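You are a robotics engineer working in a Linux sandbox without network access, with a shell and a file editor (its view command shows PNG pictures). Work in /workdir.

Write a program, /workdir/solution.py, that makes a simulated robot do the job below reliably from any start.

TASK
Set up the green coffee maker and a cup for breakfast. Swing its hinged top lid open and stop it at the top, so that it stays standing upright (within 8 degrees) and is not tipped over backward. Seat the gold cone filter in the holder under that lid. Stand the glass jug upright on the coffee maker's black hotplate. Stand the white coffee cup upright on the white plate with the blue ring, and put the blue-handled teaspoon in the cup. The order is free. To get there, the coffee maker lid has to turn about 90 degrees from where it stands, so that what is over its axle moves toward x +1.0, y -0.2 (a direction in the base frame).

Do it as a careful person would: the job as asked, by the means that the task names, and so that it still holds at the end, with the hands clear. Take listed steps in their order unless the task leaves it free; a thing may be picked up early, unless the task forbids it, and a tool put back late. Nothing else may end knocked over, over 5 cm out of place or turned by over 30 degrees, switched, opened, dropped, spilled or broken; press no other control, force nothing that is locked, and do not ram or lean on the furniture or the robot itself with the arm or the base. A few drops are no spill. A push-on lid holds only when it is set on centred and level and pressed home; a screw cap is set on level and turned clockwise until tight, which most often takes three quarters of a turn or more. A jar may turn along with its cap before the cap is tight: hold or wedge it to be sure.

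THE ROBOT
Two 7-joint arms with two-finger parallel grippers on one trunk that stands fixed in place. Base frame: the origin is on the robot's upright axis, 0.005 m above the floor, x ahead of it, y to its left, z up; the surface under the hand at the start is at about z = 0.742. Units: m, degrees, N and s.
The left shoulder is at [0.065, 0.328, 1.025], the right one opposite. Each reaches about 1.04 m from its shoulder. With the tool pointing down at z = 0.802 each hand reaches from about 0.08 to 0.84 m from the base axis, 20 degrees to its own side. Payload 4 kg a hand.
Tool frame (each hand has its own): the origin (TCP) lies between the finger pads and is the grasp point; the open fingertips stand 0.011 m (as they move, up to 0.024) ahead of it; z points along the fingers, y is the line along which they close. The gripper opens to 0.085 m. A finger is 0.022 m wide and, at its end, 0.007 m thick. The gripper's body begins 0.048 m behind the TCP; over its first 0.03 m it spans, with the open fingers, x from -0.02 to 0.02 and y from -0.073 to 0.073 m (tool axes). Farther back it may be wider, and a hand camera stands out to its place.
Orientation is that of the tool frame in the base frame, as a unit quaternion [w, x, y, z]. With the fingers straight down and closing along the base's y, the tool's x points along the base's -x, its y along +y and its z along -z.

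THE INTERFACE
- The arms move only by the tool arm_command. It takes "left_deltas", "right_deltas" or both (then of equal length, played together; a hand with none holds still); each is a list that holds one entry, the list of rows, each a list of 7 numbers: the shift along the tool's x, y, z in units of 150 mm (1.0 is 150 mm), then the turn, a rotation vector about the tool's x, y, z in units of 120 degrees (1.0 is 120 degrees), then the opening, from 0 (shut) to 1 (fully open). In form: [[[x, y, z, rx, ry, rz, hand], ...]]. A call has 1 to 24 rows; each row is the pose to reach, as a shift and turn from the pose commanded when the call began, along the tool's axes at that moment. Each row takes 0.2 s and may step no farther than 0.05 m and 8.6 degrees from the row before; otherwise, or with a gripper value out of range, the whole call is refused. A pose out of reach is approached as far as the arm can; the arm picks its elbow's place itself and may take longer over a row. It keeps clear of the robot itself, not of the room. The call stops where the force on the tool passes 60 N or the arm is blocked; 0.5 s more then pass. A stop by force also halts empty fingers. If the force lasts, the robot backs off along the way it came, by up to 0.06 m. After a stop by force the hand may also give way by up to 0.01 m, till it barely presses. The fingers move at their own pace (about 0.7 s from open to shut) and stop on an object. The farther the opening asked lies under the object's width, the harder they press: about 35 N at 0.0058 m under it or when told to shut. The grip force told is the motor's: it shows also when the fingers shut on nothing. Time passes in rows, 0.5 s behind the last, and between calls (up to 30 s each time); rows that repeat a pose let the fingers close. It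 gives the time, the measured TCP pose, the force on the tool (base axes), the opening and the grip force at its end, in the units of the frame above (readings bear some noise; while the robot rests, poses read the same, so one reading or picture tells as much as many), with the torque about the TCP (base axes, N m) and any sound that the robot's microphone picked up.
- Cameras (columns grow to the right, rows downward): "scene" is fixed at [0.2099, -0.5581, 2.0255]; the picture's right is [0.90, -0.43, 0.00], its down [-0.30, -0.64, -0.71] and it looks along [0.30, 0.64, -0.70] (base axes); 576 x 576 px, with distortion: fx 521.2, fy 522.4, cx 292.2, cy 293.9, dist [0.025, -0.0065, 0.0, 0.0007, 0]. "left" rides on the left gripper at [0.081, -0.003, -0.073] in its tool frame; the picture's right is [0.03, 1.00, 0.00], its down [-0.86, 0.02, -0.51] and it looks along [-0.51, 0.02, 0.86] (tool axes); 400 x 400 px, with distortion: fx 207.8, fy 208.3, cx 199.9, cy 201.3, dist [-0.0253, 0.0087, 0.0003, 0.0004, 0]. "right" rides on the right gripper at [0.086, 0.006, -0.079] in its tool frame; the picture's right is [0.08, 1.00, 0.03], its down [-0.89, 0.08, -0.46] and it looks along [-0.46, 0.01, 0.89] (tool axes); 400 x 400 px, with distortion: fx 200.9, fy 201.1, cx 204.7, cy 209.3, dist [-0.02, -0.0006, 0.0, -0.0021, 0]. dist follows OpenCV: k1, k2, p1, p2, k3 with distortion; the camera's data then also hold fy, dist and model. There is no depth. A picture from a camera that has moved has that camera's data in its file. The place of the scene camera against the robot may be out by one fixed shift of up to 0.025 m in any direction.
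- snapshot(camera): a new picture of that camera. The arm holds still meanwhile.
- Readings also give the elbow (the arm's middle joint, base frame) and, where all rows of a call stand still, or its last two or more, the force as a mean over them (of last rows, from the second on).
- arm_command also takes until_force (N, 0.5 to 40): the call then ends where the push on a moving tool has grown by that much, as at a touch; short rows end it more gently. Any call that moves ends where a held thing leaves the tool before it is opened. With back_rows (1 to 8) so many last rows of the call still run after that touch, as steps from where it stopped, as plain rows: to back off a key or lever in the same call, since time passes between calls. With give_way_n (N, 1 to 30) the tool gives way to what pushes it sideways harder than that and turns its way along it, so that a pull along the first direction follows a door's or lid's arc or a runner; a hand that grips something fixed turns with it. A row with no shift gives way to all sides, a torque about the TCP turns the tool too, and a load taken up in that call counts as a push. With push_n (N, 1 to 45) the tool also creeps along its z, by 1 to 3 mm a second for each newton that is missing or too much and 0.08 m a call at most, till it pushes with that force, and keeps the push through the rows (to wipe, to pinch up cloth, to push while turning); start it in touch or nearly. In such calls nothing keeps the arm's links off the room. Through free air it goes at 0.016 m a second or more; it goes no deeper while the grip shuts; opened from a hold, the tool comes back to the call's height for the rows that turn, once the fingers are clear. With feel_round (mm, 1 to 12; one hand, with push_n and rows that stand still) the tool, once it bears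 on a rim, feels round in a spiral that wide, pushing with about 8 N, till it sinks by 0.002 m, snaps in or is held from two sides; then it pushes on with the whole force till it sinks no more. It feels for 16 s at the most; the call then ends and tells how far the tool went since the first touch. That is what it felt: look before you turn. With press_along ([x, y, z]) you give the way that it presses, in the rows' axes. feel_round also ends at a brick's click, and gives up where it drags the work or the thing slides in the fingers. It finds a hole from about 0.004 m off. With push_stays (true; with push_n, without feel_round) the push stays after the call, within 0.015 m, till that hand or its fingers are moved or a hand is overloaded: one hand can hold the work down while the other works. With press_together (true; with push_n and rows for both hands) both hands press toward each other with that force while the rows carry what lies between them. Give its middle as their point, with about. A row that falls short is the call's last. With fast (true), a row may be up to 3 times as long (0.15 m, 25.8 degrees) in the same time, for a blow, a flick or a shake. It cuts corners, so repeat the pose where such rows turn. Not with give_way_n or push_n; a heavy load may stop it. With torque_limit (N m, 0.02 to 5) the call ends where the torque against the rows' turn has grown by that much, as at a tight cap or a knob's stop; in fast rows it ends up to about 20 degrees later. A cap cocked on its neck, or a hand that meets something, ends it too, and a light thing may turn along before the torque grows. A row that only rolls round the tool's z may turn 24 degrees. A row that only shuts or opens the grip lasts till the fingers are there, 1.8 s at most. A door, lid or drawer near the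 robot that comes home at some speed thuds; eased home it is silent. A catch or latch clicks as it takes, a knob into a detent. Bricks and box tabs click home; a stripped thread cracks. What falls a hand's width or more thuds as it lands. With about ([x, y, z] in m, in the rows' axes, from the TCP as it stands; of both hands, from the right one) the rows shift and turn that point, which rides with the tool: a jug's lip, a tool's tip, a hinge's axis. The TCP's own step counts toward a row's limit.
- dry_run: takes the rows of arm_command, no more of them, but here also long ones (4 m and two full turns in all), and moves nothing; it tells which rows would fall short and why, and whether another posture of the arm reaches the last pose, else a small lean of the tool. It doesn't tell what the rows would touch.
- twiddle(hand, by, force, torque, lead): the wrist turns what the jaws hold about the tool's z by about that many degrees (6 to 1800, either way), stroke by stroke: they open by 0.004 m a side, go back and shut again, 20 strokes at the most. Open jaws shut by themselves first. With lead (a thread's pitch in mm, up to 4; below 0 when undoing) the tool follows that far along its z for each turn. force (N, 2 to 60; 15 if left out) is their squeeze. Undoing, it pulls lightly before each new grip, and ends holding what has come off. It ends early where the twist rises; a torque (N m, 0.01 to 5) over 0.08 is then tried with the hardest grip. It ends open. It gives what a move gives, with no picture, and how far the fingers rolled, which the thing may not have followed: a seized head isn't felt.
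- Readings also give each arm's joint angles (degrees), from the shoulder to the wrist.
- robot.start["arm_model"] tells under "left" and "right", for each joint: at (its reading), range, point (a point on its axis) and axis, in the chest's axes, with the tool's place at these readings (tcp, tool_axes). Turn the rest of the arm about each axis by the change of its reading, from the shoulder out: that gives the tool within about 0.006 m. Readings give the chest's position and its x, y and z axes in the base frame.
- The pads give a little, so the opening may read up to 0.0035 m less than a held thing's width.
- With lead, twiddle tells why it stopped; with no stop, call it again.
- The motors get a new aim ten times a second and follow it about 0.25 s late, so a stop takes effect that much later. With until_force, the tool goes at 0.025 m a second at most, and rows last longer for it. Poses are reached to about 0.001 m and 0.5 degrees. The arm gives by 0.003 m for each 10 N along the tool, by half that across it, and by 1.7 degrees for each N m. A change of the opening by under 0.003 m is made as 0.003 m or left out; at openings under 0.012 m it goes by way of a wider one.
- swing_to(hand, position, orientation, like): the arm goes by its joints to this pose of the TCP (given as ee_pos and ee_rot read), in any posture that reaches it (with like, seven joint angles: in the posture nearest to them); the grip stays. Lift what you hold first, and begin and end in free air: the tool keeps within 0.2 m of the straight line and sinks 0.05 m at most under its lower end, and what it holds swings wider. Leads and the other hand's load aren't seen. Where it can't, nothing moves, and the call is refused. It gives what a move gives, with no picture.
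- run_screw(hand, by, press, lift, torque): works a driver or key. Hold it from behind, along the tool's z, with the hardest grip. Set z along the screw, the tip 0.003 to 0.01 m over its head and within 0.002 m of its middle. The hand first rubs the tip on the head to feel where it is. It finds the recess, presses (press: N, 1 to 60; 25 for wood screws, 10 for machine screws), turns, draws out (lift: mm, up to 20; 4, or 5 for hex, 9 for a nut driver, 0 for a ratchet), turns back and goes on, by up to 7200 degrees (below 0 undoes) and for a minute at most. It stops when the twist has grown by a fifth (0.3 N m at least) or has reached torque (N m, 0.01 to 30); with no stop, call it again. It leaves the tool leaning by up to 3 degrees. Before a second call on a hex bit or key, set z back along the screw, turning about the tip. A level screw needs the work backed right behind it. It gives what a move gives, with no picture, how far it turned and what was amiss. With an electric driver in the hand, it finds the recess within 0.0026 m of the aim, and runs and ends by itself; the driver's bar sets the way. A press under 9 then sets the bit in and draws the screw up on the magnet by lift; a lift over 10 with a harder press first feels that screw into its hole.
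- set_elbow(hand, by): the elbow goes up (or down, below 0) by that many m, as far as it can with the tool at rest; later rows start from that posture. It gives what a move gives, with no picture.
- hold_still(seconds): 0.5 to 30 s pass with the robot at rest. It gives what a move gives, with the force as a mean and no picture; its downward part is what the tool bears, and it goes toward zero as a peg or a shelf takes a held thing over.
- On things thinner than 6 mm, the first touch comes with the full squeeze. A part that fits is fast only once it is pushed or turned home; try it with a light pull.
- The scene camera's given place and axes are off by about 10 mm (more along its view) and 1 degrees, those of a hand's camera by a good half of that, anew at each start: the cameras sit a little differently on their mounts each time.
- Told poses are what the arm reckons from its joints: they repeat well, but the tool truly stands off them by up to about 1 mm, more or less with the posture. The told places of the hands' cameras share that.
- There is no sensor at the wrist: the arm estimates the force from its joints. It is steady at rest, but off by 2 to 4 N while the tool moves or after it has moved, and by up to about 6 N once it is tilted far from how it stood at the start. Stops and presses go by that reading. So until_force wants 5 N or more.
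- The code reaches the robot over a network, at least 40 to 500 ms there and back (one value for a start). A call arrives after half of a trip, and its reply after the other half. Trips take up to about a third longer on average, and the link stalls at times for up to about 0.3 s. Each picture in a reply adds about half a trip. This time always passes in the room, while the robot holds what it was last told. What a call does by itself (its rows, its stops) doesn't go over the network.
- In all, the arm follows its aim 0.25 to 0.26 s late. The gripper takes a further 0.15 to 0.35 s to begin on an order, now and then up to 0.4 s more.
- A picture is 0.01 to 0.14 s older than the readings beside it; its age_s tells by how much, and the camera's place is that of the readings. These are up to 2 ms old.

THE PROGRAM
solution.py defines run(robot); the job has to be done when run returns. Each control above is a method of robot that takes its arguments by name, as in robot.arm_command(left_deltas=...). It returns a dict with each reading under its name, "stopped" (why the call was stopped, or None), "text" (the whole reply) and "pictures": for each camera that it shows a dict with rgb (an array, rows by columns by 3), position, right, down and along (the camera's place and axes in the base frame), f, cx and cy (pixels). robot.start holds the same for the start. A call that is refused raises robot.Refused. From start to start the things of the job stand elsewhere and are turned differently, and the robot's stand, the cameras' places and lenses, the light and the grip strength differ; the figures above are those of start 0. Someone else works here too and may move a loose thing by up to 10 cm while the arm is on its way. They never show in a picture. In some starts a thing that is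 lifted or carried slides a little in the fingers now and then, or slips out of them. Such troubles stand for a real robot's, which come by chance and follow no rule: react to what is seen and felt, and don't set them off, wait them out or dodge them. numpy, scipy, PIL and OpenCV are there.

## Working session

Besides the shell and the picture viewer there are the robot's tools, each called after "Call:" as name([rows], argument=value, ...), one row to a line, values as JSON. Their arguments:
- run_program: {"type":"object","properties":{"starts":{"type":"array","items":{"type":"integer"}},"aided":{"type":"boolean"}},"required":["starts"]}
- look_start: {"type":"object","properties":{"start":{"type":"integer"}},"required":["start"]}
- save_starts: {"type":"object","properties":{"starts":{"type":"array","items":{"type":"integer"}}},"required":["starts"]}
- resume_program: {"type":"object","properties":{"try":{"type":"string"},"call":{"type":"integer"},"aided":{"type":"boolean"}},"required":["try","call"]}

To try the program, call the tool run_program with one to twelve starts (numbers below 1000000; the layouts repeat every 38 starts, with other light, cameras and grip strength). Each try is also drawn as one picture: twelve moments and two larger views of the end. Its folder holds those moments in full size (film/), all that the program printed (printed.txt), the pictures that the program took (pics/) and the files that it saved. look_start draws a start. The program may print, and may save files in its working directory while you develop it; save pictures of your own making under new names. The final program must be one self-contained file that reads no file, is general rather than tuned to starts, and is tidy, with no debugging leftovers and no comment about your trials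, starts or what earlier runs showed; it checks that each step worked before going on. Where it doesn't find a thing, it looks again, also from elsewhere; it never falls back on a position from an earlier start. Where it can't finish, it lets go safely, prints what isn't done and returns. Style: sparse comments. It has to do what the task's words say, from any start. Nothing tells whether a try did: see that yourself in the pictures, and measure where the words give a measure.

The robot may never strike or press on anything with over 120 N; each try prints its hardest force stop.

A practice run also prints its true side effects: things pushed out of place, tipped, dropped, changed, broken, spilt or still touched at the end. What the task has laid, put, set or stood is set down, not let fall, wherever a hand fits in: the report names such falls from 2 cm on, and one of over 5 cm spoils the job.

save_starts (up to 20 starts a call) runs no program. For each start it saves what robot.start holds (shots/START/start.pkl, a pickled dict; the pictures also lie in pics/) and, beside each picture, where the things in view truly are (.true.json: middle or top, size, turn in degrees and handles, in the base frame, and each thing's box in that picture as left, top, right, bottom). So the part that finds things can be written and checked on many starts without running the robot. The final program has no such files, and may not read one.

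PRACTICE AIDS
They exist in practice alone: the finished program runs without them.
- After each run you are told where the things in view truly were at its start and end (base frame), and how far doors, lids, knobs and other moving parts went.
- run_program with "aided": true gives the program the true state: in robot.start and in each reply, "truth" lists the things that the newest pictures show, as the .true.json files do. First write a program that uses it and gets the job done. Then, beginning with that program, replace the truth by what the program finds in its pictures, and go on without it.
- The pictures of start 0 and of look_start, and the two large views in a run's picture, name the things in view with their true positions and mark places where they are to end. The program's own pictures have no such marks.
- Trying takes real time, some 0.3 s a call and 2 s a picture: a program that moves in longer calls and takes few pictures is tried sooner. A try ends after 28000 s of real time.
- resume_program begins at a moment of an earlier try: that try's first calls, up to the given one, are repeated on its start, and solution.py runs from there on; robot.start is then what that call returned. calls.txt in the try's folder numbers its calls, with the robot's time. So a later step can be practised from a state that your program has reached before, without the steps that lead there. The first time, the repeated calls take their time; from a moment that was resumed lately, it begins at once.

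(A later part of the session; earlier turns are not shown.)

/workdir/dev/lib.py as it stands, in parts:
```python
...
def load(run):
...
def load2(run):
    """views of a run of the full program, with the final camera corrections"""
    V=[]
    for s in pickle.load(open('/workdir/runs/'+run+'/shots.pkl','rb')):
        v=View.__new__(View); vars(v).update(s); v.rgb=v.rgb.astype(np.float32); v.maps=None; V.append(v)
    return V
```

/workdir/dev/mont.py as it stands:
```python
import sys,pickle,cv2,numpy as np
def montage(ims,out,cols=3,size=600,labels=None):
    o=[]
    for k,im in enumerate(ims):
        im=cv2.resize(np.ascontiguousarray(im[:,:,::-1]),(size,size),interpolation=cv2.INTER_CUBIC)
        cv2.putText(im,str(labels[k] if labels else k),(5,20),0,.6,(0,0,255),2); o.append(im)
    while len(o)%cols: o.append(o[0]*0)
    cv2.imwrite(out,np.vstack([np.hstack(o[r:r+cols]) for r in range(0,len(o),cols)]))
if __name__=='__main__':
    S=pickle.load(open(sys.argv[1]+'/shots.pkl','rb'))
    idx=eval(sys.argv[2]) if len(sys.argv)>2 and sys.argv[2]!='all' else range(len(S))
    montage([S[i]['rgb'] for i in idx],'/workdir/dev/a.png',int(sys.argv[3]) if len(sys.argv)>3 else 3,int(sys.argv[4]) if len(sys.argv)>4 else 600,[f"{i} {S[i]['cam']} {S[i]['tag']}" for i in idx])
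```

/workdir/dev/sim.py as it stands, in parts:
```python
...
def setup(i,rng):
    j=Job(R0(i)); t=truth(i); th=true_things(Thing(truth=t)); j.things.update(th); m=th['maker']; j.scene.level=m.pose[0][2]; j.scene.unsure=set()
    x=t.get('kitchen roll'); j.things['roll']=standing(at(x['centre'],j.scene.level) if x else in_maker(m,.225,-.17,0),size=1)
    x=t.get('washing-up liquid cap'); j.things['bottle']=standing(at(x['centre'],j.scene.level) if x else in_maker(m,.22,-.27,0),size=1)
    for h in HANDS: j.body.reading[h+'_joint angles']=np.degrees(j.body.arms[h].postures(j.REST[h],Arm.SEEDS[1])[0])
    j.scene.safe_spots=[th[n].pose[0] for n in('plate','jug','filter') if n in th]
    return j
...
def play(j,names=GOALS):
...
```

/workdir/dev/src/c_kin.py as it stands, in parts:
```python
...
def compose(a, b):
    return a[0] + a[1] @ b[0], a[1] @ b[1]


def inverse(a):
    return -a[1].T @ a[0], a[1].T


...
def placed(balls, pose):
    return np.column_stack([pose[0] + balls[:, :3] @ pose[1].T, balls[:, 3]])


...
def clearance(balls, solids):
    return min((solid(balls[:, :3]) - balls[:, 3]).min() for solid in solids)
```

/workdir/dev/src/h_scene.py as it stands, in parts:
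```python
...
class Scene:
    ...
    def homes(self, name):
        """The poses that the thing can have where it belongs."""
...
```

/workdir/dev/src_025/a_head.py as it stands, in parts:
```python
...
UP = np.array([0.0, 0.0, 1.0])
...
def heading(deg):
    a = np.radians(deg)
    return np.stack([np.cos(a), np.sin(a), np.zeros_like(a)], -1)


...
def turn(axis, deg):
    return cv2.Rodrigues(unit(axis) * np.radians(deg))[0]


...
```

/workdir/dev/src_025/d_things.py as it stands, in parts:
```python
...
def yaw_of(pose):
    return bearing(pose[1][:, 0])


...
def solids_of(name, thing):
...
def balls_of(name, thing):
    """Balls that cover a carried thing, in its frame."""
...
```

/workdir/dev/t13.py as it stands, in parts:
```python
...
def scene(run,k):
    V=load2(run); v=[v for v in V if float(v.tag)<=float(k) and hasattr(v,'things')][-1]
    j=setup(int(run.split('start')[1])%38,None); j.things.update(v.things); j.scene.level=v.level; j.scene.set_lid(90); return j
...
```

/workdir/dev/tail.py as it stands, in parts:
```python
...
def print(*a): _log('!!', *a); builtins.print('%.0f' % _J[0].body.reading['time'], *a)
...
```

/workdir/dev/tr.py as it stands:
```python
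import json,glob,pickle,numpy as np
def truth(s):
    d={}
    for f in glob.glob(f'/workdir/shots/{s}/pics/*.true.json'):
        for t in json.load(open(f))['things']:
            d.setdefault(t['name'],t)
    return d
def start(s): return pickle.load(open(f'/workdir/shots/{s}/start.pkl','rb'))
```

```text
truly, at the end (base frame, m): coffee maker lid middle [0.809, 0.003, 1.345], turned to 89.8 degrees (shut 0.0, open 100.0); coffee filter middle [0.629, 0.025, 1.147], turned -14.0 degrees; coffee jug middle [0.617, 0.048, 1.001], turned 113.0 degrees; coffee maker hotplate top [0.629, 0.027, 0.931], turned -98.0 degrees; coffee cup middle [0.429, -0.046, 0.937], turned -80.0 degrees; side plate middle [0.428, -0.031, 0.912], turned -110.0 degrees; teaspoon middle [0.432, -0.004, 0.966], turned -98.0 degrees; coffee cup1 top [0.427, -0.033, 0.914], turned -80.0 degrees; hob plus key middle [0.398, 0.363, 0.873], slid to -0.0 (shut 0.0, open 0.002); hob minus key middle [0.401, 0.413, 0.873], slid to -0.0 (shut 0.0, open 0.002); small front ring key middle [0.407, 0.502, 0.873], slid to -0.0 (shut 0.0, open 0.002)
truly, parts that move: coffee maker lid turns from 0 (shut) to 100 (open) degrees: -0 at the start, -0 to 89.8 on the way, 89.8 at the end; hob plus key slides from 0 (shut) to 2 (open) mm: -0 at the start, -0 to -0 on the way, -0 at the end; hob minus key slides from 0 (shut) to 2 (open) mm: -0 at the start, -0 to -0 on the way, -0 at the end; small front ring key slides from 0 (shut) to 2 (open) mm: -0 at the start, -0 to -0 on the way, -0 at the end; large back ring key slides from 0 (shut) to 2 (open) mm: -0 at the start, -0 to -0 on the way, -0 at the end; oven temperature dial turns from 0 (shut) to 300 (open) degrees: 0 at the start, 0 to 0 on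 the way, 0 at the end; small back ring key slides from 0 (shut) to 2 (open) mm: -0 at the start, -0 to -0 on the way, -0 at the end; coffee maker switch turns from -10 (shut) to 10 (open) degrees: -10 at the start, -10 to -10 on the way, -10 at the end
181 ROWS right False [ 36.  20.  -5.  74. -66. -36.  70.] [ 31.   2.  11.  85. -53.   0.  68.]
205 filter: the jug has been moved
308 ROWS left False [  -0.   12.  -49.   80. -140.  -54.  136.] [   5.   -6.  -20.   89. -101.  -12.  110.]
311 ROWS left False [ -10.   -6.  -34.   88. -108.  -10.  116.] [ 10. -23.   8.  99. -61.  30.  83.]
414 All done.

start 760126: the program ran to its end; ended at 287 s after 173 calls; force stops 0; side effects: none; picture: runs/027_start760126/film.png
truly, at the start (base frame, m): coffee maker lid middle [0.659, 0.107, 1.219], turned to -0.0 degrees (shut 0.0, open 100.0); coffee filter middle [0.481, -0.122, 0.959], turned -76.0 degrees; coffee jug middle [0.357, 0.276, 0.975], turned 103.0 degrees; coffee maker hotplate top [0.61, 0.111, 0.935], turned -95.0 degrees; coffee cup middle [0.621, -0.051, 0.932], turned -85.0 degrees; side plate middle [0.4, 0.055, 0.916], turned -94.0 degrees; teaspoon middle [0.613, -0.172, 0.909], turned -14.0 degrees; coffee cup1 top [0.62, -0.038, 0.909], turned -85.0 degrees; hob plus key middle [0.362, 0.435, 0.878], slid to -0.0 (shut 0.0, open 0.002); hob minus key middle [0.363, 0.485, 0.878], slid to -0.0 (shut 0.0, open 0.002); small front ring key middle [0.364, 0.574, 0.878], slid to -0.0 (shut 0.0, open 0.002); coffee maker switch middle [0.526, 0.066, 0.921], turned to -10.0 degrees (shut -10.0, open 10.0); oven temperature dial middle [0.295, 0.472, 0.774], turned to 0.0 degrees (shut 0.0, open 300.0); large back ring key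 middle [0.365, 0.636, 0.878], slid to -0.0 (shut 0.0, open 0.002); tap spout middle [0.719, -0.499, 0.998], turned to 0.0 degrees (shut -20.0, open 75.0); coffee maker middle [0.658, 0.107, 1.058], turned -95.0 degrees
truly, at the end (base frame, m): coffee maker lid middle [0.791, 0.096, 1.349], turned to 89.8 degrees (shut 0.0, open 100.0); coffee filter middle [0.61, 0.112, 1.151], turned -45.0 degrees; coffee jug middle [0.599, 0.133, 1.005], turned 115.0 degrees; coffee maker hotplate top [0.61, 0.111, 0.935], turned -95.0 degrees; coffee cup middle [0.4, 0.04, 0.94], turned -86.0 degrees; side plate middle [0.4, 0.055, 0.916], turned -94.0 degrees; teaspoon middle [0.375, 0.067, 0.968], turned -32.0 degrees; coffee cup1 top [0.4, 0.053, 0.917], turned -86.0 degrees; hob plus key middle [0.362, 0.435, 0.878], slid to -0.0 (shut 0.0, open 0.002); hob minus key middle [0.363, 0.485, 0.878], slid to -0.0 (shut 0.0, open 0.002)
truly, parts that move: coffee maker lid turns from 0 (shut) to 100 (open) degrees: -0 at the start, -0 to 89.8 on the way, 89.8 at the end; hob plus key slides from 0 (shut) to 2 (open) mm: -0 at the start, -0 to -0 on the way, -0 at the end; hob minus key slides from 0 (shut) to 2 (open) mm: -0 at the start, -0 to -0 on the way, -0 at the end; small front ring key slides from 0 (shut) to 2 (open) mm: -0 at the start, -0 to -0 on the way, -0 at the end; coffee maker switch turns from -10 (shut) to 10 (open) degrees: -10 at the start, -10 to -10 on the way, -10 at the end; oven temperature dial turns from 0 (shut) to 300 (open) degrees: 0 at the start, 0 to 0 on the way, 0 at the end; large back ring key slides from 0 (shut) to 2 (open) mm: -0 at the start, -0 to -0 on the way, -0 at the end; tap spout turns from -20 (shut) to 75 (open) degrees: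 0 at the start, 0 to 0 on the way, 0 at the end
136 ROWS right False [ 22.  32. -49.  63. -57. -54.  88.] [ 22.  10. -18.  77. -46. -12.  80.]
286 All done.

start 760165: the program ran to its end; ended at 345 s after 196 calls; force stops 0; side effects: none; picture: runs/027_start760165/film.png
truly, at the start (base frame, m): coffee maker lid middle [0.662, 0.059, 1.218], turned to -0.0 degrees (shut 0.0, open 100.0); coffee filter middle [0.393, -0.144, 0.958], turned -98.0 degrees; coffee jug middle [0.443, 0.199, 0.974], turned -7.0 degrees; coffee maker hotplate top [0.613, 0.067, 0.934], turned -100.0 degrees; coffee cup middle [0.581, -0.118, 0.934], turned -15.0 degrees; side plate middle [0.395, 0.031, 0.916], turned -83.0 degrees; teaspoon middle [0.556, -0.201, 0.909], turned 7.0 degrees; hob plus key middle [0.393, 0.41, 0.876], slid to -0.0 (shut 0.0, open 0.002); hob minus key middle [0.398, 0.459, 0.876], slid to -0.0 (shut 0.0, open 0.002); small front ring key middle [0.406, 0.548, 0.876], slid to -0.0 (shut 0.0, open 0.002); large back ring key middle [0.412, 0.61, 0.876], slid to -0.0 (shut 0.0, open 0.002); oven temperature dial middle [0.329, 0.452, 0.772], turned to 0.0 degrees (shut 0.0, open 300.0); tap spout middle [0.672, -0.55, 0.997], turned to 0.0 degrees (shut -20.0, open 75.0); coffee maker switch middle [0.526, 0.028, 0.92], turned to -10.0 degrees (shut -10.0, open 10.0); small back ring key middle [0.418, 0.671, 0.876], slid to -0.0 (shut 0.0, open 0.002); coffee maker middle [0.662, 0.058, 1.057], turned -100.0 degrees
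truly, at the end (base frame, m): coffee maker lid middle [0.793, 0.037, 1.348], turned to 89.7 degrees (shut 0.0, open 100.0); coffee filter middle [0.614, 0.068, 1.15], turned -135.0 degrees; coffee jug middle [0.598, 0.088, 1.004], turned 127.0 degrees; coffee maker hotplate top [0.613, 0.067, 0.934], turned -100.0 degrees; coffee cup middle [0.408, 0.028, 0.943], turned -16.0 degrees; side plate middle [0.395, 0.031, 0.916], turned -83.0 degrees; teaspoon middle [0.366, 0.048, 0.975], turned -35.0 degrees; coffee cup1 top [0.394, 0.032, 0.918], turned -16.0 degrees; hob plus key middle [0.393, 0.41, 0.876], slid to -0.0 (shut 0.0, open 0.002); hob minus key middle [0.398, 0.459, 0.876], slid to -0.0 (shut 0.0, open 0.002); small front ring key middle [0.406, 0.548, 0.876], slid to -0.0 (shut 0.0, open 0.002)
truly, parts that move: coffee maker lid turns from 0 (shut) to 100 (open) degrees: -0 at the start, -0 to 89.7 on the way, 89.7 at the end; hob plus key slides from 0 (shut) to 2 (open) mm: -0 at the start, -0 to -0 on the way, -0 at the end; hob minus key slides from 0 (shut) to 2 (open) mm: -0 at the start, -0 to -0 on the way, -0 at the end; small front ring key slides from 0 (shut) to 2 (open) mm: -0 at the start, -0 to -0 on the way, -0 at the end; large back ring key slides from 0 (shut) to 2 (open) mm: -0 at the start, -0 to -0 on the way, -0 at the end; oven temperature dial turns from 0 (shut) to 300 (open) degrees: 0 at the start, 0 to 0 on the way, 0 at the end; tap spout turns from -20 (shut) to 75 (open) degrees: 0 at the start, 0 to 0 on the way, 0 at the end; coffee maker switch turns from -10 (shut) to 10 (open) degrees: -10 at the start, -10 to -10 on the way, -10 at the end
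88 jug: it has slipped out of the fingers
97 ROWS left False [ 16. -40.  36. 109. -21.  71.  56.] [ 53. -53.  53.  94. -11.  83.  67.]
99 ROWS left False [ 48. -47.  59.  94. -18.  86.  76.] [ 90. -65.  71.  79.  -0.  96.  78.]
189 ROWS right False [ 34.  23. -18.  69. -68. -46.  78.] [ 29.   4.   2.  81. -54.  -7.  74.]
190 ROWS right False [ 16.   5. -13.  81. -58.  -8.  80.] [ 25. -15.  23.  94. -40.  33.  69.]
344 All done.

start 760204: the program ran to its end; ended at 354 s after 203 calls; force stops 0; side effects: none; picture: runs/027_start760204/film.png
truly, at the start (base frame, m): coffee maker lid middle [0.71, 0.093, 1.21], turned to -0.0 degrees (shut 0.0, open 100.0); coffee filter middle [0.514, -0.152, 0.951], turned -90.0 degrees; coffee jug middle [0.481, 0.211, 0.967], turned 10.0 degrees; coffee maker hotplate top [0.66, 0.095, 0.927], turned -92.0 degrees; coffee cup middle [0.744, -0.062, 0.926], turned -47.0 degrees; side plate middle [0.457, 0.032, 0.908], turned -81.0 degrees; teaspoon middle [0.684, -0.155, 0.901], turned 9.0 degrees; coffee cup1 top [0.734, -0.051, 0.901], turned -47.0 degrees; hob plus key middle [0.399, 0.408, 0.869], slid to -0.0 (shut 0.0, open 0.002); hob minus key middle [0.397, 0.458, 0.869], slid to -0.0 (shut 0.0, open 0.002); small front ring key middle [0.395, 0.547, 0.869], slid to -0.0 (shut 0.0, open 0.002); large back ring key middle [0.393, 0.609, 0.869], slid to -0.0 (shut 0.0, open 0.002); oven temperature dial middle [0.33, 0.442, 0.765], turned to 0.0 degrees (shut 0.0, open 300.0); coffee maker switch middle [0.578, 0.046, 0.913], turned to -10.0 degrees (shut -10.0, open 10.0); small back ring key middle [0.391, 0.671, 0.869], slid to -0.0 (shut 0.0, open 0.002)
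truly, at the end (base frame, m): coffee maker lid middle [0.842, 0.088, 1.341], turned to 89.8 degrees (shut 0.0, open 100.0); coffee filter middle [0.66, 0.094, 1.143], turned -120.0 degrees; coffee jug middle [0.644, 0.113, 0.997], turned 133.0 degrees; coffee maker hotplate top [0.66, 0.095, 0.927], turned -92.0 degrees; coffee cup middle [0.468, 0.021, 0.935], turned -48.0 degrees; side plate middle [0.457, 0.032, 0.908], turned -81.0 degrees; teaspoon middle [0.437, 0.054, 0.967], turned -43.0 degrees; coffee cup1 top [0.458, 0.032, 0.91], turned -48.0 degrees; hob plus key middle [0.399, 0.408, 0.869], slid to -0.0 (shut 0.0, open 0.002); hob minus key middle [0.397, 0.458, 0.869], slid to -0.0 (shut 0.0, open 0.002); small front ring key middle [0.395, 0.547, 0.869], slid to -0.0 (shut 0.0, open 0.002)
truly, parts that move: coffee maker lid turns from 0 (shut) to 100 (open) degrees: -0 at the start, -0 to 89.8 on the way, 89.8 at the end; hob plus key slides from 0 (shut) to 2 (open) mm: -0 at the start, -0 to -0 on the way, -0 at the end; hob minus key slides from 0 (shut) to 2 (open) mm: -0 at the start, -0 to -0 on the way, -0 at the end; small front ring key slides from 0 (shut) to 2 (open) mm: -0 at the start, -0 to -0 on the way, -0 at the end; large back ring key slides from 0 (shut) to 2 (open) mm: -0 at the start, -0 to -0 on the way, -0 at the end; oven temperature dial turns from 0 (shut) to 300 (open) degrees: 0 at the start, 0 to 0 on the way, 0 at the end; coffee maker switch turns from -10 (shut) to 10 (open) degrees: -10 at the start, -10 to -10 on the way, -10 at the end; small back ring key slides from 0 (shut) to 2 (open) mm: -0 at the start, -0 to -0 on the way, -0 at the end
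193 ROWS right False [ 19.  35. -45.  60. -55. -44.  85.] [ 20.  12. -16.  75. -46.  -5.  78.]
353 All done.

start 760243: the program ran to its end; ended at 290 s after 199 calls; force stops 0; side effects: none; picture: runs/027_start760243/film.png
truly, at the start (base frame, m): coffee maker lid middle [0.675, 0.019, 1.213], turned to -0.0 degrees (shut 0.0, open 100.0); coffee filter middle [0.429, -0.193, 0.954], turned 71.0 degrees; coffee jug middle [0.448, 0.17, 0.969], turned -2.0 degrees; coffee maker hotplate top [0.626, 0.027, 0.93], turned -99.0 degrees; coffee cup middle [0.612, -0.132, 0.926], turned -85.0 degrees; side plate middle [0.398, -0.012, 0.91], turned 178.0 degrees; teaspoon middle [0.653, -0.222, 0.903], turned 12.0 degrees; coffee cup1 top [0.611, -0.119, 0.903], turned -85.0 degrees; hob plus key middle [0.406, 0.37, 0.872], slid to -0.0 (shut 0.0, open 0.002); hob minus key middle [0.41, 0.42, 0.872], slid to -0.0 (shut 0.0, open 0.002); small front ring key middle [0.419, 0.508, 0.872], slid to -0.0 (shut 0.0, open 0.002); large back ring key middle [0.425, 0.57, 0.872], slid to -0.0 (shut 0.0, open 0.002); oven temperature dial middle [0.342, 0.412, 0.768], turned to 0.0 degrees (shut 0.0, open 300.0); small back ring key middle [0.431, 0.632, 0.872], slid to -0.0 (shut 0.0, open 0.002); coffee maker switch middle [0.539, -0.011, 0.915], turned to -10.0 degrees (shut -10.0, open 10.0); tap spout middle [0.686, -0.589, 0.992], turned to 0.0 degrees (shut -20.0, open 75.0)
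truly, at the end (base frame, m): coffee maker lid middle [0.805, -0.002, 1.343], turned to 89.5 degrees (shut 0.0, open 100.0); coffee filter middle [0.625, 0.027, 1.146], turned 45.0 degrees; coffee jug middle [0.612, 0.047, 0.999], turned 126.0 degrees; coffee maker hotplate top [0.626, 0.027, 0.93], turned -99.0 degrees; coffee cup middle [0.398, -0.027, 0.934], turned -87.0 degrees; side plate middle [0.398, -0.012, 0.91], turned 178.0 degrees; teaspoon middle [0.374, 0.0, 0.962], turned -33.0 degrees; coffee cup1 top [0.398, -0.014, 0.911], turned -87.0 degrees; hob plus key middle [0.406, 0.37, 0.872], slid to -0.0 (shut 0.0, open 0.002); hob minus key middle [0.41, 0.42, 0.872], slid to -0.0 (shut 0.0, open 0.002)
truly, parts that move: coffee maker lid turns from 0 (shut) to 100 (open) degrees: -0 at the start, -0 to 89.5 on the way, 89.5 at the end; hob plus key slides from 0 (shut) to 2 (open) mm: -0 at the start, -0 to -0 on the way, -0 at the end; hob minus key slides from 0 (shut) to 2 (open) mm: -0 at the start, -0 to -0 on the way, -0 at the end; small front ring key slides from 0 (shut) to 2 (open) mm: -0 at the start, -0 to -0 on the way, -0 at the end; large back ring key slides from 0 (shut) to 2 (open) mm: -0 at the start, -0 to -0 on the way, -0 at the end; oven temperature dial turns from 0 (shut) to 300 (open) degrees: 0 at the start, 0 to 0 on the way, 0 at the end; small back ring key slides from 0 (shut) to 2 (open) mm: -0 at the start, -0 to -0 on the way, -0 at the end; coffee maker switch turns from -10 (shut) to 10 (open) degrees: -10 at the start, -10 to -10 on the way, -10 at the end
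130 ROWS right False [ 50. -51.  37. 107.   4.  65.  29.] [ 50. -39.  17. 112. -11.  36.  29.]
164 ROWS right False [ 32.  20. -12.  74. -65. -40.  72.] [ 28.   2.   6.  85. -52.  -3.  70.]
290 All done.

start 760297: the program ran to its end; ended at 360 s after 228 calls; force stops 0; side effects: none; picture: runs/027_start760297/film.png
truly, at the start (base frame, m): coffee maker lid middle [0.666, 0.142, 1.212], turned to -0.0 degrees (shut 0.0, open 100.0); coffee filter middle [0.38, -0.104, 0.952], turned 174.0 degrees; coffee jug middle [0.437, 0.257, 0.968], turned -13.0 degrees; coffee maker hotplate top [0.617, 0.144, 0.928], turned -93.0 degrees; coffee cup middle [0.636, -0.038, 0.925], turned 107.0 degrees; side plate middle [0.392, 0.08, 0.908], turned -111.0 degrees; teaspoon middle [0.671, -0.144, 0.902], turned -8.0 degrees; coffee cup1 top [0.64, -0.05, 0.902], turned 107.0 degrees; hob plus key middle [0.358, 0.459, 0.87], slid to -0.0 (shut 0.0, open 0.002); hob minus key middle [0.356, 0.509, 0.87], slid to -0.0 (shut 0.0, open 0.002); coffee maker switch middle [0.535, 0.096, 0.914], turned to -10.0 degrees (shut -10.0, open 10.0); small front ring key middle [0.354, 0.598, 0.87], slid to -0.0 (shut 0.0, open 0.002); coffee maker middle [0.666, 0.142, 1.051], turned -93.0 degrees; oven temperature dial middle [0.289, 0.493, 0.766], turned to 0.0 degrees (shut 0.0, open 300.0); large back ring key middle [0.353, 0.66, 0.87], slid to -0.0 (shut 0.0, open 0.002); tap spout middle [0.749, -0.461, 0.991], turned to 0.0 degrees (shut -20.0, open 75.0)
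truly, at the end (base frame, m): coffee maker lid middle [0.799, 0.136, 1.342], turned to 89.8 degrees (shut 0.0, open 100.0); coffee filter middle [0.621, 0.145, 1.144], turned -180.0 degrees; coffee jug middle [0.604, 0.17, 0.998], turned 119.0 degrees; coffee maker hotplate top [0.617, 0.144, 0.928], turned -93.0 degrees; coffee cup middle [0.388, 0.092, 0.933], turned 108.0 degrees; side plate middle [0.392, 0.08, 0.908], turned -111.0 degrees; teaspoon middle [0.368, 0.095, 0.961], turned -20.0 degrees; coffee cup1 top [0.392, 0.08, 0.91], turned 108.0 degrees; hob plus key middle [0.358, 0.459, 0.87], slid to -0.0 (shut 0.0, open 0.002); hob minus key middle [0.356, 0.509, 0.87], slid to -0.0 (shut 0.0, open 0.002)
truly, parts that move: coffee maker lid turns from 0 (shut) to 100 (open) degrees: -0 at the start, -0 to 89.8 on the way, 89.8 at the end; hob plus key slides from 0 (shut) to 2 (open) mm: -0 at the start, -0 to -0 on the way, -0 at the end; hob minus key slides from 0 (shut) to 2 (open) mm: -0 at the start, -0 to -0 on the way, -0 at the end; coffee maker switch turns from -10 (shut) to 10 (open) degrees: -10 at the start, -10 to -10 on the way, -10 at the end; small front ring key slides from 0 (shut) to 2 (open) mm: -0 at the start, -0 to -0 on the way, -0 at the end; oven temperature dial turns from 0 (shut) to 300 (open) degrees: 0 at the start, 0 to 0 on the way, 0 at the end; large back ring key slides from 0 (shut) to 2 (open) mm: -0 at the start, -0 to -0 on the way, -0 at the end; tap spout turns from -20 (shut) to 75 (open) degrees: 0 at the start, 0 to 0 on the way, 0 at the end
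66 jug: the jug has been moved
156 ROWS left False [104. -70.  78. 108.  23.  38.  48.] [ 73. -61.  54. 109.  14.  52.  36.]
170 ROWS right True [ 27. -22.  -0. 128. -15. -12.  40.] [ 35.   7. -27. 118. -37. -56.  47.]
198 ROWS right False [ 26.  36. -48.  58. -56. -53.  90.] [ 24.  13. -18.  74. -46. -11.  82.]
200 ROWS right False [  5.  17. -47.  74. -54. -18.  99.] [ 22. -11.  13.  90. -36.  31.  73.]
262 ROWS left False [ -21.   15.  -71.   77. -134.  -69.  129.] [ -9.  -3. -35.  88. -97. -23. 105.]
266 ROWS left False [-31.  -4. -54.  87. -99. -20. 106.] [  3. -22.   1.  98. -59.  24.  81.]
359 All done.

start 760337: the program ran to its end; ended at 338 s after 204 calls; force stops 0; side effects: none; picture: runs/027_start760337/film.png
truly, at the start (base frame, m): coffee maker lid middle [0.698, 0.102, 1.221], turned to -0.0 degrees (shut 0.0, open 100.0); coffee filter middle [0.425, -0.169, 0.962], turned 66.0 degrees; coffee jug middle [0.466, 0.219, 0.977], turned -8.0 degrees; coffee maker hotplate top [0.649, 0.101, 0.938], turned -90.0 degrees; coffee cup middle [0.691, -0.051, 0.937], turned -8.0 degrees; side plate middle [0.42, 0.043, 0.919], turned 9.0 degrees; teaspoon middle [0.645, -0.162, 0.912], turned -178.0 degrees; coffee cup1 top [0.676, -0.049, 0.912], turned -8.0 degrees; hob plus key middle [0.374, 0.403, 0.88], slid to -0.0 (shut 0.0, open 0.002); hob minus key middle [0.371, 0.453, 0.88], slid to -0.0 (shut 0.0, open 0.002); small front ring key middle [0.364, 0.542, 0.88], slid to -0.0 (shut 0.0, open 0.002); large back ring key middle [0.36, 0.603, 0.88], slid to -0.0 (shut 0.0, open 0.002); oven temperature dial middle [0.304, 0.434, 0.776], turned to 0.0 degrees (shut 0.0, open 300.0); coffee maker switch middle [0.569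, 0.049, 0.923], turned to -10.0 degrees (shut -10.0, open 10.0); coffee maker middle [0.698, 0.101, 1.06], turned -90.0 degrees
truly, at the end (base frame, m): coffee maker lid middle [0.83, 0.102, 1.352], turned to 89.8 degrees (shut 0.0, open 100.0); coffee filter middle [0.652, 0.103, 1.154], turned 61.0 degrees; coffee jug middle [0.631, 0.12, 1.007], turned 135.0 degrees; coffee maker hotplate top [0.649, 0.101, 0.938], turned -90.0 degrees; coffee cup middle [0.434, 0.041, 0.946], turned -8.0 degrees; side plate middle [0.42, 0.043, 0.919], turned 9.0 degrees; teaspoon middle [0.452, 0.044, 0.978], turned -169.0 degrees; coffee cup1 top [0.42, 0.043, 0.921], turned -8.0 degrees; hob plus key middle [0.374, 0.403, 0.88], slid to -0.0 (shut 0.0, open 0.002); hob minus key middle [0.371, 0.453, 0.88], slid to -0.0 (shut 0.0, open 0.002); small front ring key middle [0.364, 0.542, 0.88], slid to -0.0 (shut 0.0, open 0.002); large back ring key middle [0.36, 0.603, 0.88], slid to -0.0 (shut 0.0, open 0.002)
truly, parts that move: coffee maker lid turns from 0 (shut) to 100 (open) degrees: -0 at the start, -0 to 89.8 on the way, 89.8 at the end; hob plus key slides from 0 (shut) to 2 (open) mm: -0 at the start, -0 to -0 on the way, -0 at the end; hob minus key slides from 0 (shut) to 2 (open) mm: -0 at the start, -0 to -0 on the way, -0 at the end; small front ring key slides from 0 (shut) to 2 (open) mm: -0 at the start, -0 to -0 on the way, -0 at the end; large back ring key slides from 0 (shut) to 2 (open) mm: -0 at the start, -0 to -0 on the way, -0 at the end; oven temperature dial turns from 0 (shut) to 300 (open) degrees: 0 at the start, 0 to 0 on the way, 0 at the end; coffee maker switch turns from -10 (shut) to 10 (open) degrees: -10 at the start, -10 to -10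 on the way, -10 at the end; tap spout turns from -20 (shut) to 75 (open) degrees: 0 at the start, 0 to 0 on the way, 0 at the end
183 ROWS right False [ 18.  34. -48.  59. -57. -43.  88.] [ 19.  11. -18.  75. -46.  -5.  80.]
337 All done.

start 760377: the program ran to its end; ended at 257 s after 177 calls; force stops 0; side effects: none; picture: runs/027_start760377/film.png
truly, at the start (base frame, m): coffee maker lid middle [0.712, 0.168, 1.223], turned to -0.0 degrees (shut 0.0, open 100.0); coffee filter middle [0.504, -0.075, 0.964], turned -83.0 degrees; coffee jug middle [0.464, 0.298, 0.979], turned 157.0 degrees; coffee maker hotplate top [0.663, 0.167, 0.94], turned -90.0 degrees; coffee cup middle [0.645, 0.001, 0.936], turned 24.0 degrees; side plate middle [0.452, 0.104, 0.92], turned -76.0 degrees; teaspoon middle [0.761, -0.067, 0.913], turned -95.0 degrees; coffee cup1 top [0.633, -0.004, 0.913], turned 24.0 degrees; hob plus key middle [0.388, 0.468, 0.882], slid to -0.0 (shut 0.0, open 0.002); hob minus key middle [0.384, 0.518, 0.882], slid to -0.0 (shut 0.0, open 0.002); coffee maker switch middle [0.583, 0.115, 0.925], turned to -10.0 degrees (shut -10.0, open 10.0); small front ring key middle [0.378, 0.607, 0.882], slid to -0.0 (shut 0.0, open 0.002); oven temperature dial middle [0.318, 0.499, 0.778], turned to 0.0 degrees (shut 0.0, open 300.0); coffee maker middle [0.712, 0.168, 1.062], turned -90.0 degrees
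truly, at the end (base frame, m): coffee maker lid middle [0.846, 0.168, 1.354], turned to 90.3 degrees (shut 0.0, open 100.0); coffee filter middle [0.663, 0.169, 1.156], turned -29.0 degrees; coffee jug middle [0.651, 0.187, 1.009], turned 121.0 degrees; coffee maker hotplate top [0.663, 0.167, 0.94], turned -90.0 degrees; coffee cup middle [0.464, 0.109, 0.943], turned 24.0 degrees; side plate middle [0.452, 0.104, 0.92], turned -76.0 degrees; teaspoon middle [0.761, -0.067, 0.913], turned -95.0 degrees; coffee cup1 top [0.452, 0.104, 0.921], turned 24.0 degrees; hob plus key middle [0.388, 0.468, 0.882], slid to -0.0 (shut 0.0, open 0.002); hob minus key middle [0.384, 0.518, 0.882], slid to -0.0 (shut 0.0, open 0.002)
truly, parts that move: coffee maker lid turns from 0 (shut) to 100 (open) degrees: -0 at the start, -0 to 90.3 on the way, 90.3 at the end; hob plus key slides from 0 (shut) to 2 (open) mm: -0 at the start, -0 to -0 on the way, -0 at the end; hob minus key slides from 0 (shut) to 2 (open) mm: -0 at the start, -0 to -0 on the way, -0 at the end; coffee maker switch turns from -10 (shut) to 10 (open) degrees: -10 at the start, -10 to -10 on the way, -10 at the end; small front ring key slides from 0 (shut) to 2 (open) mm: -0 at the start, -0 to -0 on the way, -0 at the end; oven temperature dial turns from 0 (shut) to 300 (open) degrees: 0 at the start, 0 to 0 on the way, 0 at the end; large back ring key slides from 0 (shut) to 2 (open) mm: -0 at the start, -0 to -0 on the way, -0 at the end; tap spout turns from -20 (shut) to 75 (open) degrees: 0 at the start, 0 to 0 on the way, 0 at the end
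162 ROWS right False [ 15.  45. -58.  56. -29. -36.  73.] [ 17.  18. -24.  73. -28.   0.  70.]
253 spoon: no hand can take it from where it is
253 spoon: no hand can take it from where it is
253 spoon: no hand can take it from where it is
253 Not done: the spoon is to be in the cup

start 760417: the program ran to its end; ended at 333 s after 204 calls; force stops 0; side effects: none; picture: runs/027_start760417/film.png
truly, at the start (base frame, m): coffee maker lid middle [0.684, 0.002, 1.21], turned to -0.0 degrees (shut 0.0, open 100.0); coffee filter middle [0.438, -0.211, 0.95], turned -94.0 degrees; coffee jug middle [0.448, 0.148, 0.966], turned 2.0 degrees; coffee maker hotplate top [0.635, 0.009, 0.926], turned -99.0 degrees; coffee cup middle [0.607, -0.152, 0.925], turned 12.0 degrees; side plate middle [0.441, -0.026, 0.907], turned -93.0 degrees; teaspoon middle [0.595, -0.246, 0.9], turned 5.0 degrees; coffee cup1 top [0.594, -0.155, 0.9], turned 12.0 degrees; hob plus key middle [0.409, 0.348, 0.868], slid to -0.0 (shut 0.0, open 0.002); hob minus key middle [0.413, 0.398, 0.868], slid to -0.0 (shut 0.0, open 0.002); small front ring key middle [0.421, 0.487, 0.868], slid to -0.0 (shut 0.0, open 0.002); large back ring key middle [0.425, 0.549, 0.868], slid to -0.0 (shut 0.0, open 0.002); oven temperature dial middle [0.345, 0.39, 0.764], turned to 0.0 degrees (shut 0.0, open 300.0); small back ring key middle [0.43, 0.611, 0.868], slid to -0.0 (shut 0.0, open 0.002); coffee maker switch middle [0.548, -0.031, 0.912], turned to -10.0 degrees (shut -10.0, open 10.0); large front ring key middle [0.435, 0.672, 0.868], slid to -0.0 (shut 0.0, open 0.002)
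truly, at the end (base frame, m): coffee maker lid middle [0.814, -0.018, 1.34], turned to 89.4 degrees (shut 0.0, open 100.0); coffee filter middle [0.637, 0.011, 1.142], turned -134.0 degrees; coffee jug middle [0.623, 0.028, 0.996], turned 127.0 degrees; coffee maker hotplate top [0.635, 0.009, 0.926], turned -99.0 degrees; coffee cup middle [0.453, -0.025, 0.933], turned 13.0 degrees; side plate middle [0.441, -0.026, 0.907], turned -93.0 degrees; teaspoon middle [0.419, -0.006, 0.963], turned -41.0 degrees; coffee cup1 top [0.439, -0.028, 0.909], turned 13.0 degrees; hob plus key middle [0.409, 0.348, 0.868], slid to -0.0 (shut 0.0, open 0.002); hob minus key middle [0.413, 0.398, 0.868], slid to -0.0 (shut 0.0, open 0.002); small front ring key middle [0.421, 0.487, 0.868], slid to -0.0 (shut 0.0, open 0.002)
truly, parts that move: coffee maker lid turns from 0 (shut) to 100 (open) degrees: -0 at the start, -0 to 89.4 on the way, 89.4 at the end; hob plus key slides from 0 (shut) to 2 (open) mm: -0 at the start, -0 to -0 on the way, -0 at the end; hob minus key slides from 0 (shut) to 2 (open) mm: -0 at the start, -0 to -0 on the way, -0 at the end; small front ring key slides from 0 (shut) to 2 (open) mm: -0 at the start, -0 to -0 on the way, -0 at the end; large back ring key slides from 0 (shut) to 2 (open) mm: -0 at the start, -0 to -0 on the way, -0 at the end; oven temperature dial turns from 0 (shut) to 300 (open) degrees: 0 at the start, 0 to 0 on the way, 0 at the end; small back ring key slides from 0 (shut) to 2 (open) mm: -0 at the start, -0 to -0 on the way, -0 at the end; coffee maker switch turns from -10 (shut) to 10 (open) degrees: -10 at the start, -10 to -10 on the way, -10 at the end
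181 ROWS right False [ 36.  19.  -3.  76. -64. -35.  66.] [ 30.   1.  12.  86. -51.   1.  66.]
332 All done.
```

```bash
cd /workdir/dev && export OMP_NUM_THREADS=1 OPENBLAS_NUM_THREADS=1 && grep -E "plan cup|!! cup" ../runs/027_start380374/log.txt | cut -c1-120; awk '$1>195 && $1<216' ../runs/027_start760087/log.txt | grep -E "see|TRUE|!!" | cut -c1-150; cat > t33.py <<'E'
from lib import *
from PIL import Image
V=load2('027_start760377'); v=[v for v in V if hasattr(v,'things')][-1]
mk=v.things['maker']
for n,t in v.things.items(): print(n,np.round(compose(inverse(mk.pose),t.pose)[0],3),round(yaw_of(compose(inverse(mk.pose),t.pose))),round(getattr(t,'support',0),2))
Image.fromarray(np.hstack([V[k].rgb for k in (8,9)]).astype(np.uint8)).save('a.png')
E
python t33.py
```

```text
 225.6 plan cup ('left', 0.2, [-141.0, -61.0, 147.0, 33.0, 68.0, 84.0, -83.0]) 0.2s
 229.3 !! cup: no free way for the left arm
 229.3 plan cup ('left', 0.2, [-141.0, -62.0, 146.0, 32.0, 69.0, 85.0, -83.0]) 0.2s
 235.6 !! cup: no free way for the left arm
 235.6 plan cup ('left', 0.2, [-141.0, -62.0, 146.0, 33.0, 69.0, 84.0, -83.0]) 0.2s
 241.4 !! cup: no free way for the left arm
 241.4 plan cup ('left', 0.2, [-141.0, -61.0, 147.0, 33.0, 68.0, 84.0, -83.0]) 0.2s
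 247.0 !! cup: no free way for the left arm
 247.0 plan cup ('right', 0.2, [-8.0, 36.0, -44.0, 91.0, 52.0, 27.0, -36.0]) 0.2s
 274.5 !! cup: it has slipped out of the fingers
 281.9 plan cup ('right', 0.2, [14.0, 39.0, -17.0, 61.0, 20.0, 58.0, -28.0]) 0.2s
 200.0 see 44-46 mak 0.53 e2 pla 0.60 e2 jug 0.65 e9 fil 0.75 e2 t1 cup 0.54 e1 spo 0.61 e13 t5 1.6s
 205.0 see 47-49 mak 0.58 e2 pla 0.47 e3 jug 0.57 e11 fil 0.80 e3 t1 cup 0.55 e1 spo 0.61 e14 t4 0.5s
 205.0 !! filter: the jug has been moved
 212.5 see 50-52 mak 0.67 e2 lid 0.78 e t91 pla 0.65 e2 jug 0.59 e1 fil 0.79 e6 t1 cup 0.64 e1 spo 0.69 e14 t5 0.6s
maker [0. 0. 0.] 0 0.72
lid [0.181 0.    0.312] -180 0
bottle [ 0.162 -0.256  0.   ] -1 0.92
roll [ 0.219 -0.147  0.   ] -1 0.89
plate [-0.211 -0.06   0.   ] 2 0.84
jug [ 0.001 -0.002  0.03 ] 120 0.65
filter [0.001 0.002 0.192] -30 0.72
cup [-0.211 -0.061  0.009] 31 0.66
spoon [ 0.095 -0.236  0.   ] -95 0.82
```

View /workdir/dev/a.png

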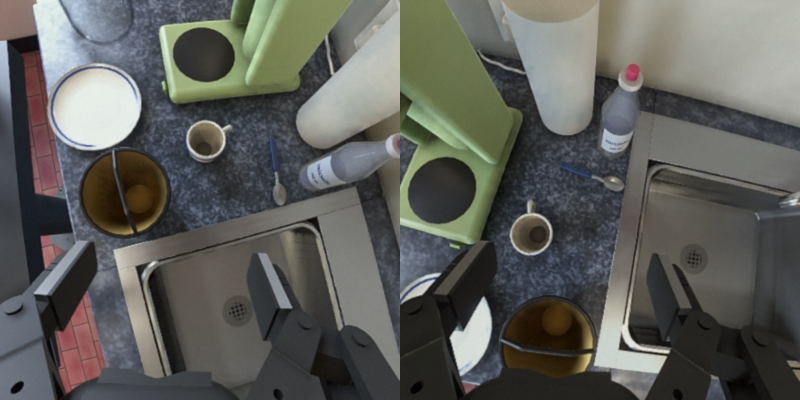

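```bash
cd /workdir/dev && export OMP_NUM_THREADS=1 OPENBLAS_NUM_THREADS=1 && cat mix.py && cat sim.py
```

```text
# offline planner check on layouts mixed from the known ones
from sim import *
J=[setup(i,None) for i in range(38)]
REL=[{n:compose(inverse(j.things['maker'].pose),j.things[n].pose) for n in Scene.LOOSE} for j in J]
def load_of(name,t): return balls_of(name,t) if name!='plate' else np.array([(*(heading(a)[:2]*.082*t.size),.012,.01) for a in range(0,360,15)]+[(*(heading(a)[:2]*.045),.012,.03) for a in range(0,360,60)])
def mixed(seed):
    rng=np.random.default_rng(seed)
    while True:
        j=setup(int(rng.integers(38)),None); m=j.things['maker']; old={n:j.things.pop(n) for n in Scene.LOOSE}
        for n,t in old.items():
            S=[s for k,x in j.things.items() for s in solids_of(k,x).values()]
            for _ in range(30):
                p,R=REL[rng.integers(38)][n]
                pose=compose(m.pose,(p+[*rng.normal(0,.012,2),0],turn(UP,rng.uniform(0,360) if rng.random()<.6 else rng.normal(0,15))@R))
                if clearance(placed(load_of(n,t),pose),S)>.008: t.pose=pose; j.things[n]=t; break
        if all(n in j.things for n in old): return j
if __name__=='__main__':
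  for seed in eval(sys.argv[1]):
    j=mixed(seed); T=time.time(); m=j.things['maker']
    info={n:(*np.round(compose(inverse(m.pose),j.things[n].pose)[0][:2],2).tolist(),round(yaw_of(j.things[n].pose))) for n in WAYS}
    ok,out=play(j); print(seed,'ok' if ok else 'FAIL',' '.join(out),'%.0fs'%(time.time()-T),'' if ok else (np.round(m.pose[0],2),info),flush=True)
# offline planner check on the true layouts, with a thing displaced
from lib import *
from tr import *
import time,sys
class R0:
    Refused=KeyError
    def __init__(s,i): s.start=start(i)
def setup(i,rng):
    j=Job(R0(i)); t=truth(i); th=true_things(Thing(truth=t)); j.things.update(th); m=th['maker']; j.scene.level=m.pose[0][2]; j.scene.unsure=set()
    x=t.get('kitchen roll'); j.things['roll']=standing(at(x['centre'],j.scene.level) if x else in_maker(m,.225,-.17,0),size=1)
    x=t.get('washing-up liquid cap'); j.things['bottle']=standing(at(x['centre'],j.scene.level) if x else in_maker(m,.22,-.27,0),size=1)
    for h in HANDS: j.body.reading[h+'_joint angles']=np.degrees(j.body.arms[h].postures(j.REST[h],Arm.SEEDS[1])[0])
    j.scene.safe_spots=[th[n].pose[0] for n in('plate','jug','filter') if n in th]
    return j
def displace(j,name,rng,tilt=0):
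    t=j.things[name]; m=j.things['maker']
    load=balls_of(name,t) if name!='plate' else np.array([(*(heading(a)[:2]*.082*t.size),.012,.01) for a in range(0,360,15)]+[(*(heading(a)[:2]*.045),.012,.03) for a in range(0,360,60)])
    S=[s for k,x in j.things.items() if k!=name for s in solids_of(k,x).values()]
    for _ in range(200):
        pose=(t.pose[0]+heading(rng.uniform(0,360))*rng.uniform(.03,.1),turn(UP,rng.uniform(-40,40))@t.pose[1])
        if tilt:
            h,R=stances_of(name,t.size,(tilt,))[rng.integers(1,25)]; pose=(pose[0]+UP*h,R@turn(UP,rng.uniform(0,360) if name=='filter' else 0 if tilt<40 else rng.choice([-62,62])))
        u,v,_=(pose[0]-m.pose[0])@m.pose[1]
        if clearance(placed(load,pose),S)>.01 and u>-.26 and -.28<v<.16: t.pose=pose; return
def play(j,names=GOALS):
    out=[]
    def transfer(plan,routes):
        take=compose(j.things[plan.name].pose,plan.grip); z=take[1][:,2]
        out.append('%s%s%d/%d'%(plan.name[0].upper()+{.028:'rim',FULL_OPEN:'w'}.get(plan.opening,''),plan.hand[0],bearing(z),np.degrees(np.arccos(-z[2])))); j.things[plan.name].pose=plan.route.landing[-1]
    j.transfer=transfer; j.rake=lambda p:(out.append('slide'),transfer(p,None))
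    for rnd in range(2):
      for n in names:
        if n=='lid':
            if rnd: continue
            p=j.planner.lift_lid(); out.append('L'+(p.hand[0] if p else ' NOLID')); j.scene.set_lid(90); continue
        for _ in range(3):
            if j.scene.done(n) or (n=='spoon' and not j.scene.done('cup')): break
            try: j.put(n)
            except Failed as e: out.append('NO-'+n); break
    return all(j.scene.done(n) for n in names),out
if __name__=='__main__':
  for i in eval(sys.argv[1]):
    for name in sys.argv[2].split(','):
      rng=np.random.default_rng(i+100*int(sys.argv[3])); j=setup(i,rng); T=time.time()
      if any(n not in j.things for n in j.scene.LOOSE): print(i,'incomplete'); break
      name,_,tilt=name.partition(':')
      if name!='none': displace(j,name,rng,int(tilt or 0))
      l=compose(inverse(j.things['maker'].pose),j.things[name].pose) if name!='none' else None
      ok,out=play(j); print(i,name,'ok' if ok else 'FAIL',' '.join(out),'%.0fs'%(time.time()-T),l and (np.round(l[0][:2],2).tolist(),round(yaw_of(l) if not tilt else bearing(l[1][:,2]))),flush=True)
```

```bash
cd /workdir/dev && export OMP_NUM_THREADS=1 OPENBLAS_NUM_THREADS=1 && cat > t34.py <<'E'
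from lib import *
out=[]
for f in sorted(glob.glob('/workdir/runs/02[01237]_*/shots.pkl')+glob.glob('/workdir/runs/01[89]_*/shots.pkl')):
    S=[s for s in pickle.load(open(f,'rb')) if 'things' in s and len(s['things'])>=9]
    if not S: continue
    t=S[0]['things']; m=t['maker'].pose
    out.append({n:(compose(inverse(m),x.pose),getattr(x,'support',0)) for n,x in t.items()}|{'m':m})
pickle.dump(out,open('rel.pkl','wb')); print(len(out))
for n in ('bottle','roll','spoon','cup'):
    a=np.array([o[n][0][0][:2] for o in out if o[n][1]>.5]); print(n,len(a),np.percentile(a,[0,10,50,90,100],axis=0).T.round(3).tolist())
E
python t34.py; cat > mix2.py <<'E'
# cup and spoon at mixed places (also swapped, also displaced), bottle and roll as seen in runs
from sim import *
J=pickle.load(open('rel.pkl','rb'))
def mixed(seed):
    rng=np.random.default_rng(seed)
    while True:
        j=setup(int(rng.integers(38)),None); m=j.things['maker']; o=J[rng.integers(len(J))]
        if min(o['roll'][1],o['bottle'][1])<.5: continue
        for n in ('roll','bottle'): j.things[n].pose=compose(m.pose,o[n][0])
        old={n:j.things.pop(n) for n in ('cup','spoon')}
        for n,t in old.items():
            S=[s for k,x in j.things.items() for s in solids_of(k,x).values()]
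            for _ in range(30):
                p,R=J[rng.integers(len(J))][n if rng.random()<.5 else {'cup':'spoon','spoon':'cup'}[n]][0]
                p=p+[*rng.normal(0,.012,2),0]+(rng.random()<.3)*heading(rng.uniform(0,360))*rng.uniform(.03,.1)
                pose=compose(m.pose,(p,turn(UP,rng.uniform(0,360))))
                if clearance(placed(balls_of(n,t),pose),S)>.012 and p[1]>-.29: t.pose=pose; j.things[n]=t; break
        if all(n in j.things for n in old): return j
if __name__=='__main__':
  for seed in eval(sys.argv[1]):
    j=mixed(seed); T=time.time(); m=j.things['maker']
    info={n:(*np.round(compose(inverse(m.pose),j.things[n].pose)[0][:2],2).tolist(),round(yaw_of(j.things[n].pose)-yaw_of(m.pose))) for n in ('cup','spoon','bottle','roll')}
    for n in ('jug','filter'): j.things[n].pose=j.scene.homes(n)[0][0],m.pose[1]@turn(UP,125)
    ok,out=play(j,['lid','cup','spoon']); print(seed,'ok' if ok else 'FAIL',' '.join(out),'%.0fs'%(time.time()-T),'' if ok else (np.round(m.pose[0][:2],2).tolist(),info),flush=True)
E
cat > par2.sh <<'E'
#!/bin/bash
export OMP_NUM_THREADS=1 OPENBLAS_NUM_THREADS=1
cd /workdir/dev; (python mix2.py "($1)[0::2]" > s1.txt 2>&1 & python mix2.py "($1)[1::2]" > s2.txt 2>&1; wait); cat s1.txt s2.txt | sort -n > s.txt; wc -l < s.txt; grep -c FAIL s.txt
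E
chmod +x par2.sh; timeout 500 ./par2.sh "range(300)"; grep FAIL s.txt | tr -d "'" | cut -c1-190; cp s.txt base2.txt
```

```text
73
bottle 73 [[0.145, 0.151, 0.198, 0.247, 0.26], [-0.273, -0.27, -0.262, -0.252, -0.237]]
roll 72 [[-0.254, 0.188, 0.226, 0.255, 0.263], [-0.209, -0.172, -0.158, -0.137, 0.237]]
spoon 72 [[-0.051, -0.034, 0.028, 0.095, 0.134], [-0.292, -0.283, -0.252, -0.185, -0.167]]
cup 72 [[-0.044, -0.022, 0.03, 0.078, 0.134], [-0.248, -0.198, -0.168, -0.146, -0.141]]
300
3
61 FAIL Lr Cwr67/25 NO-spoon NO-spoon 2s ([0.62, 0.03], {cup: (0.01, -0.27, 69), spoon: (0.02, -0.11, 167), bottle: (0.17, -0.24, 10), roll: (0.24, -0.15, 10)})
213 FAIL Lr Cwr97/25 NO-spoon NO-spoon 1s ([0.61, 0.13], {cup: (0.04, -0.19, 95), spoon: (0.12, -0.17, -98), bottle: (0.23, -0.26, 5), roll: (0.2, -0.15, 5)})
259 FAIL Lr Cwr48/25 NO-spoon NO-spoon 2s ([0.61, 0.06], {cup: (0.04, -0.17, -99), spoon: (0.12, -0.18, 66), bottle: (0.17, -0.25, -2), roll: (0.22, -0.16, -2)})
```

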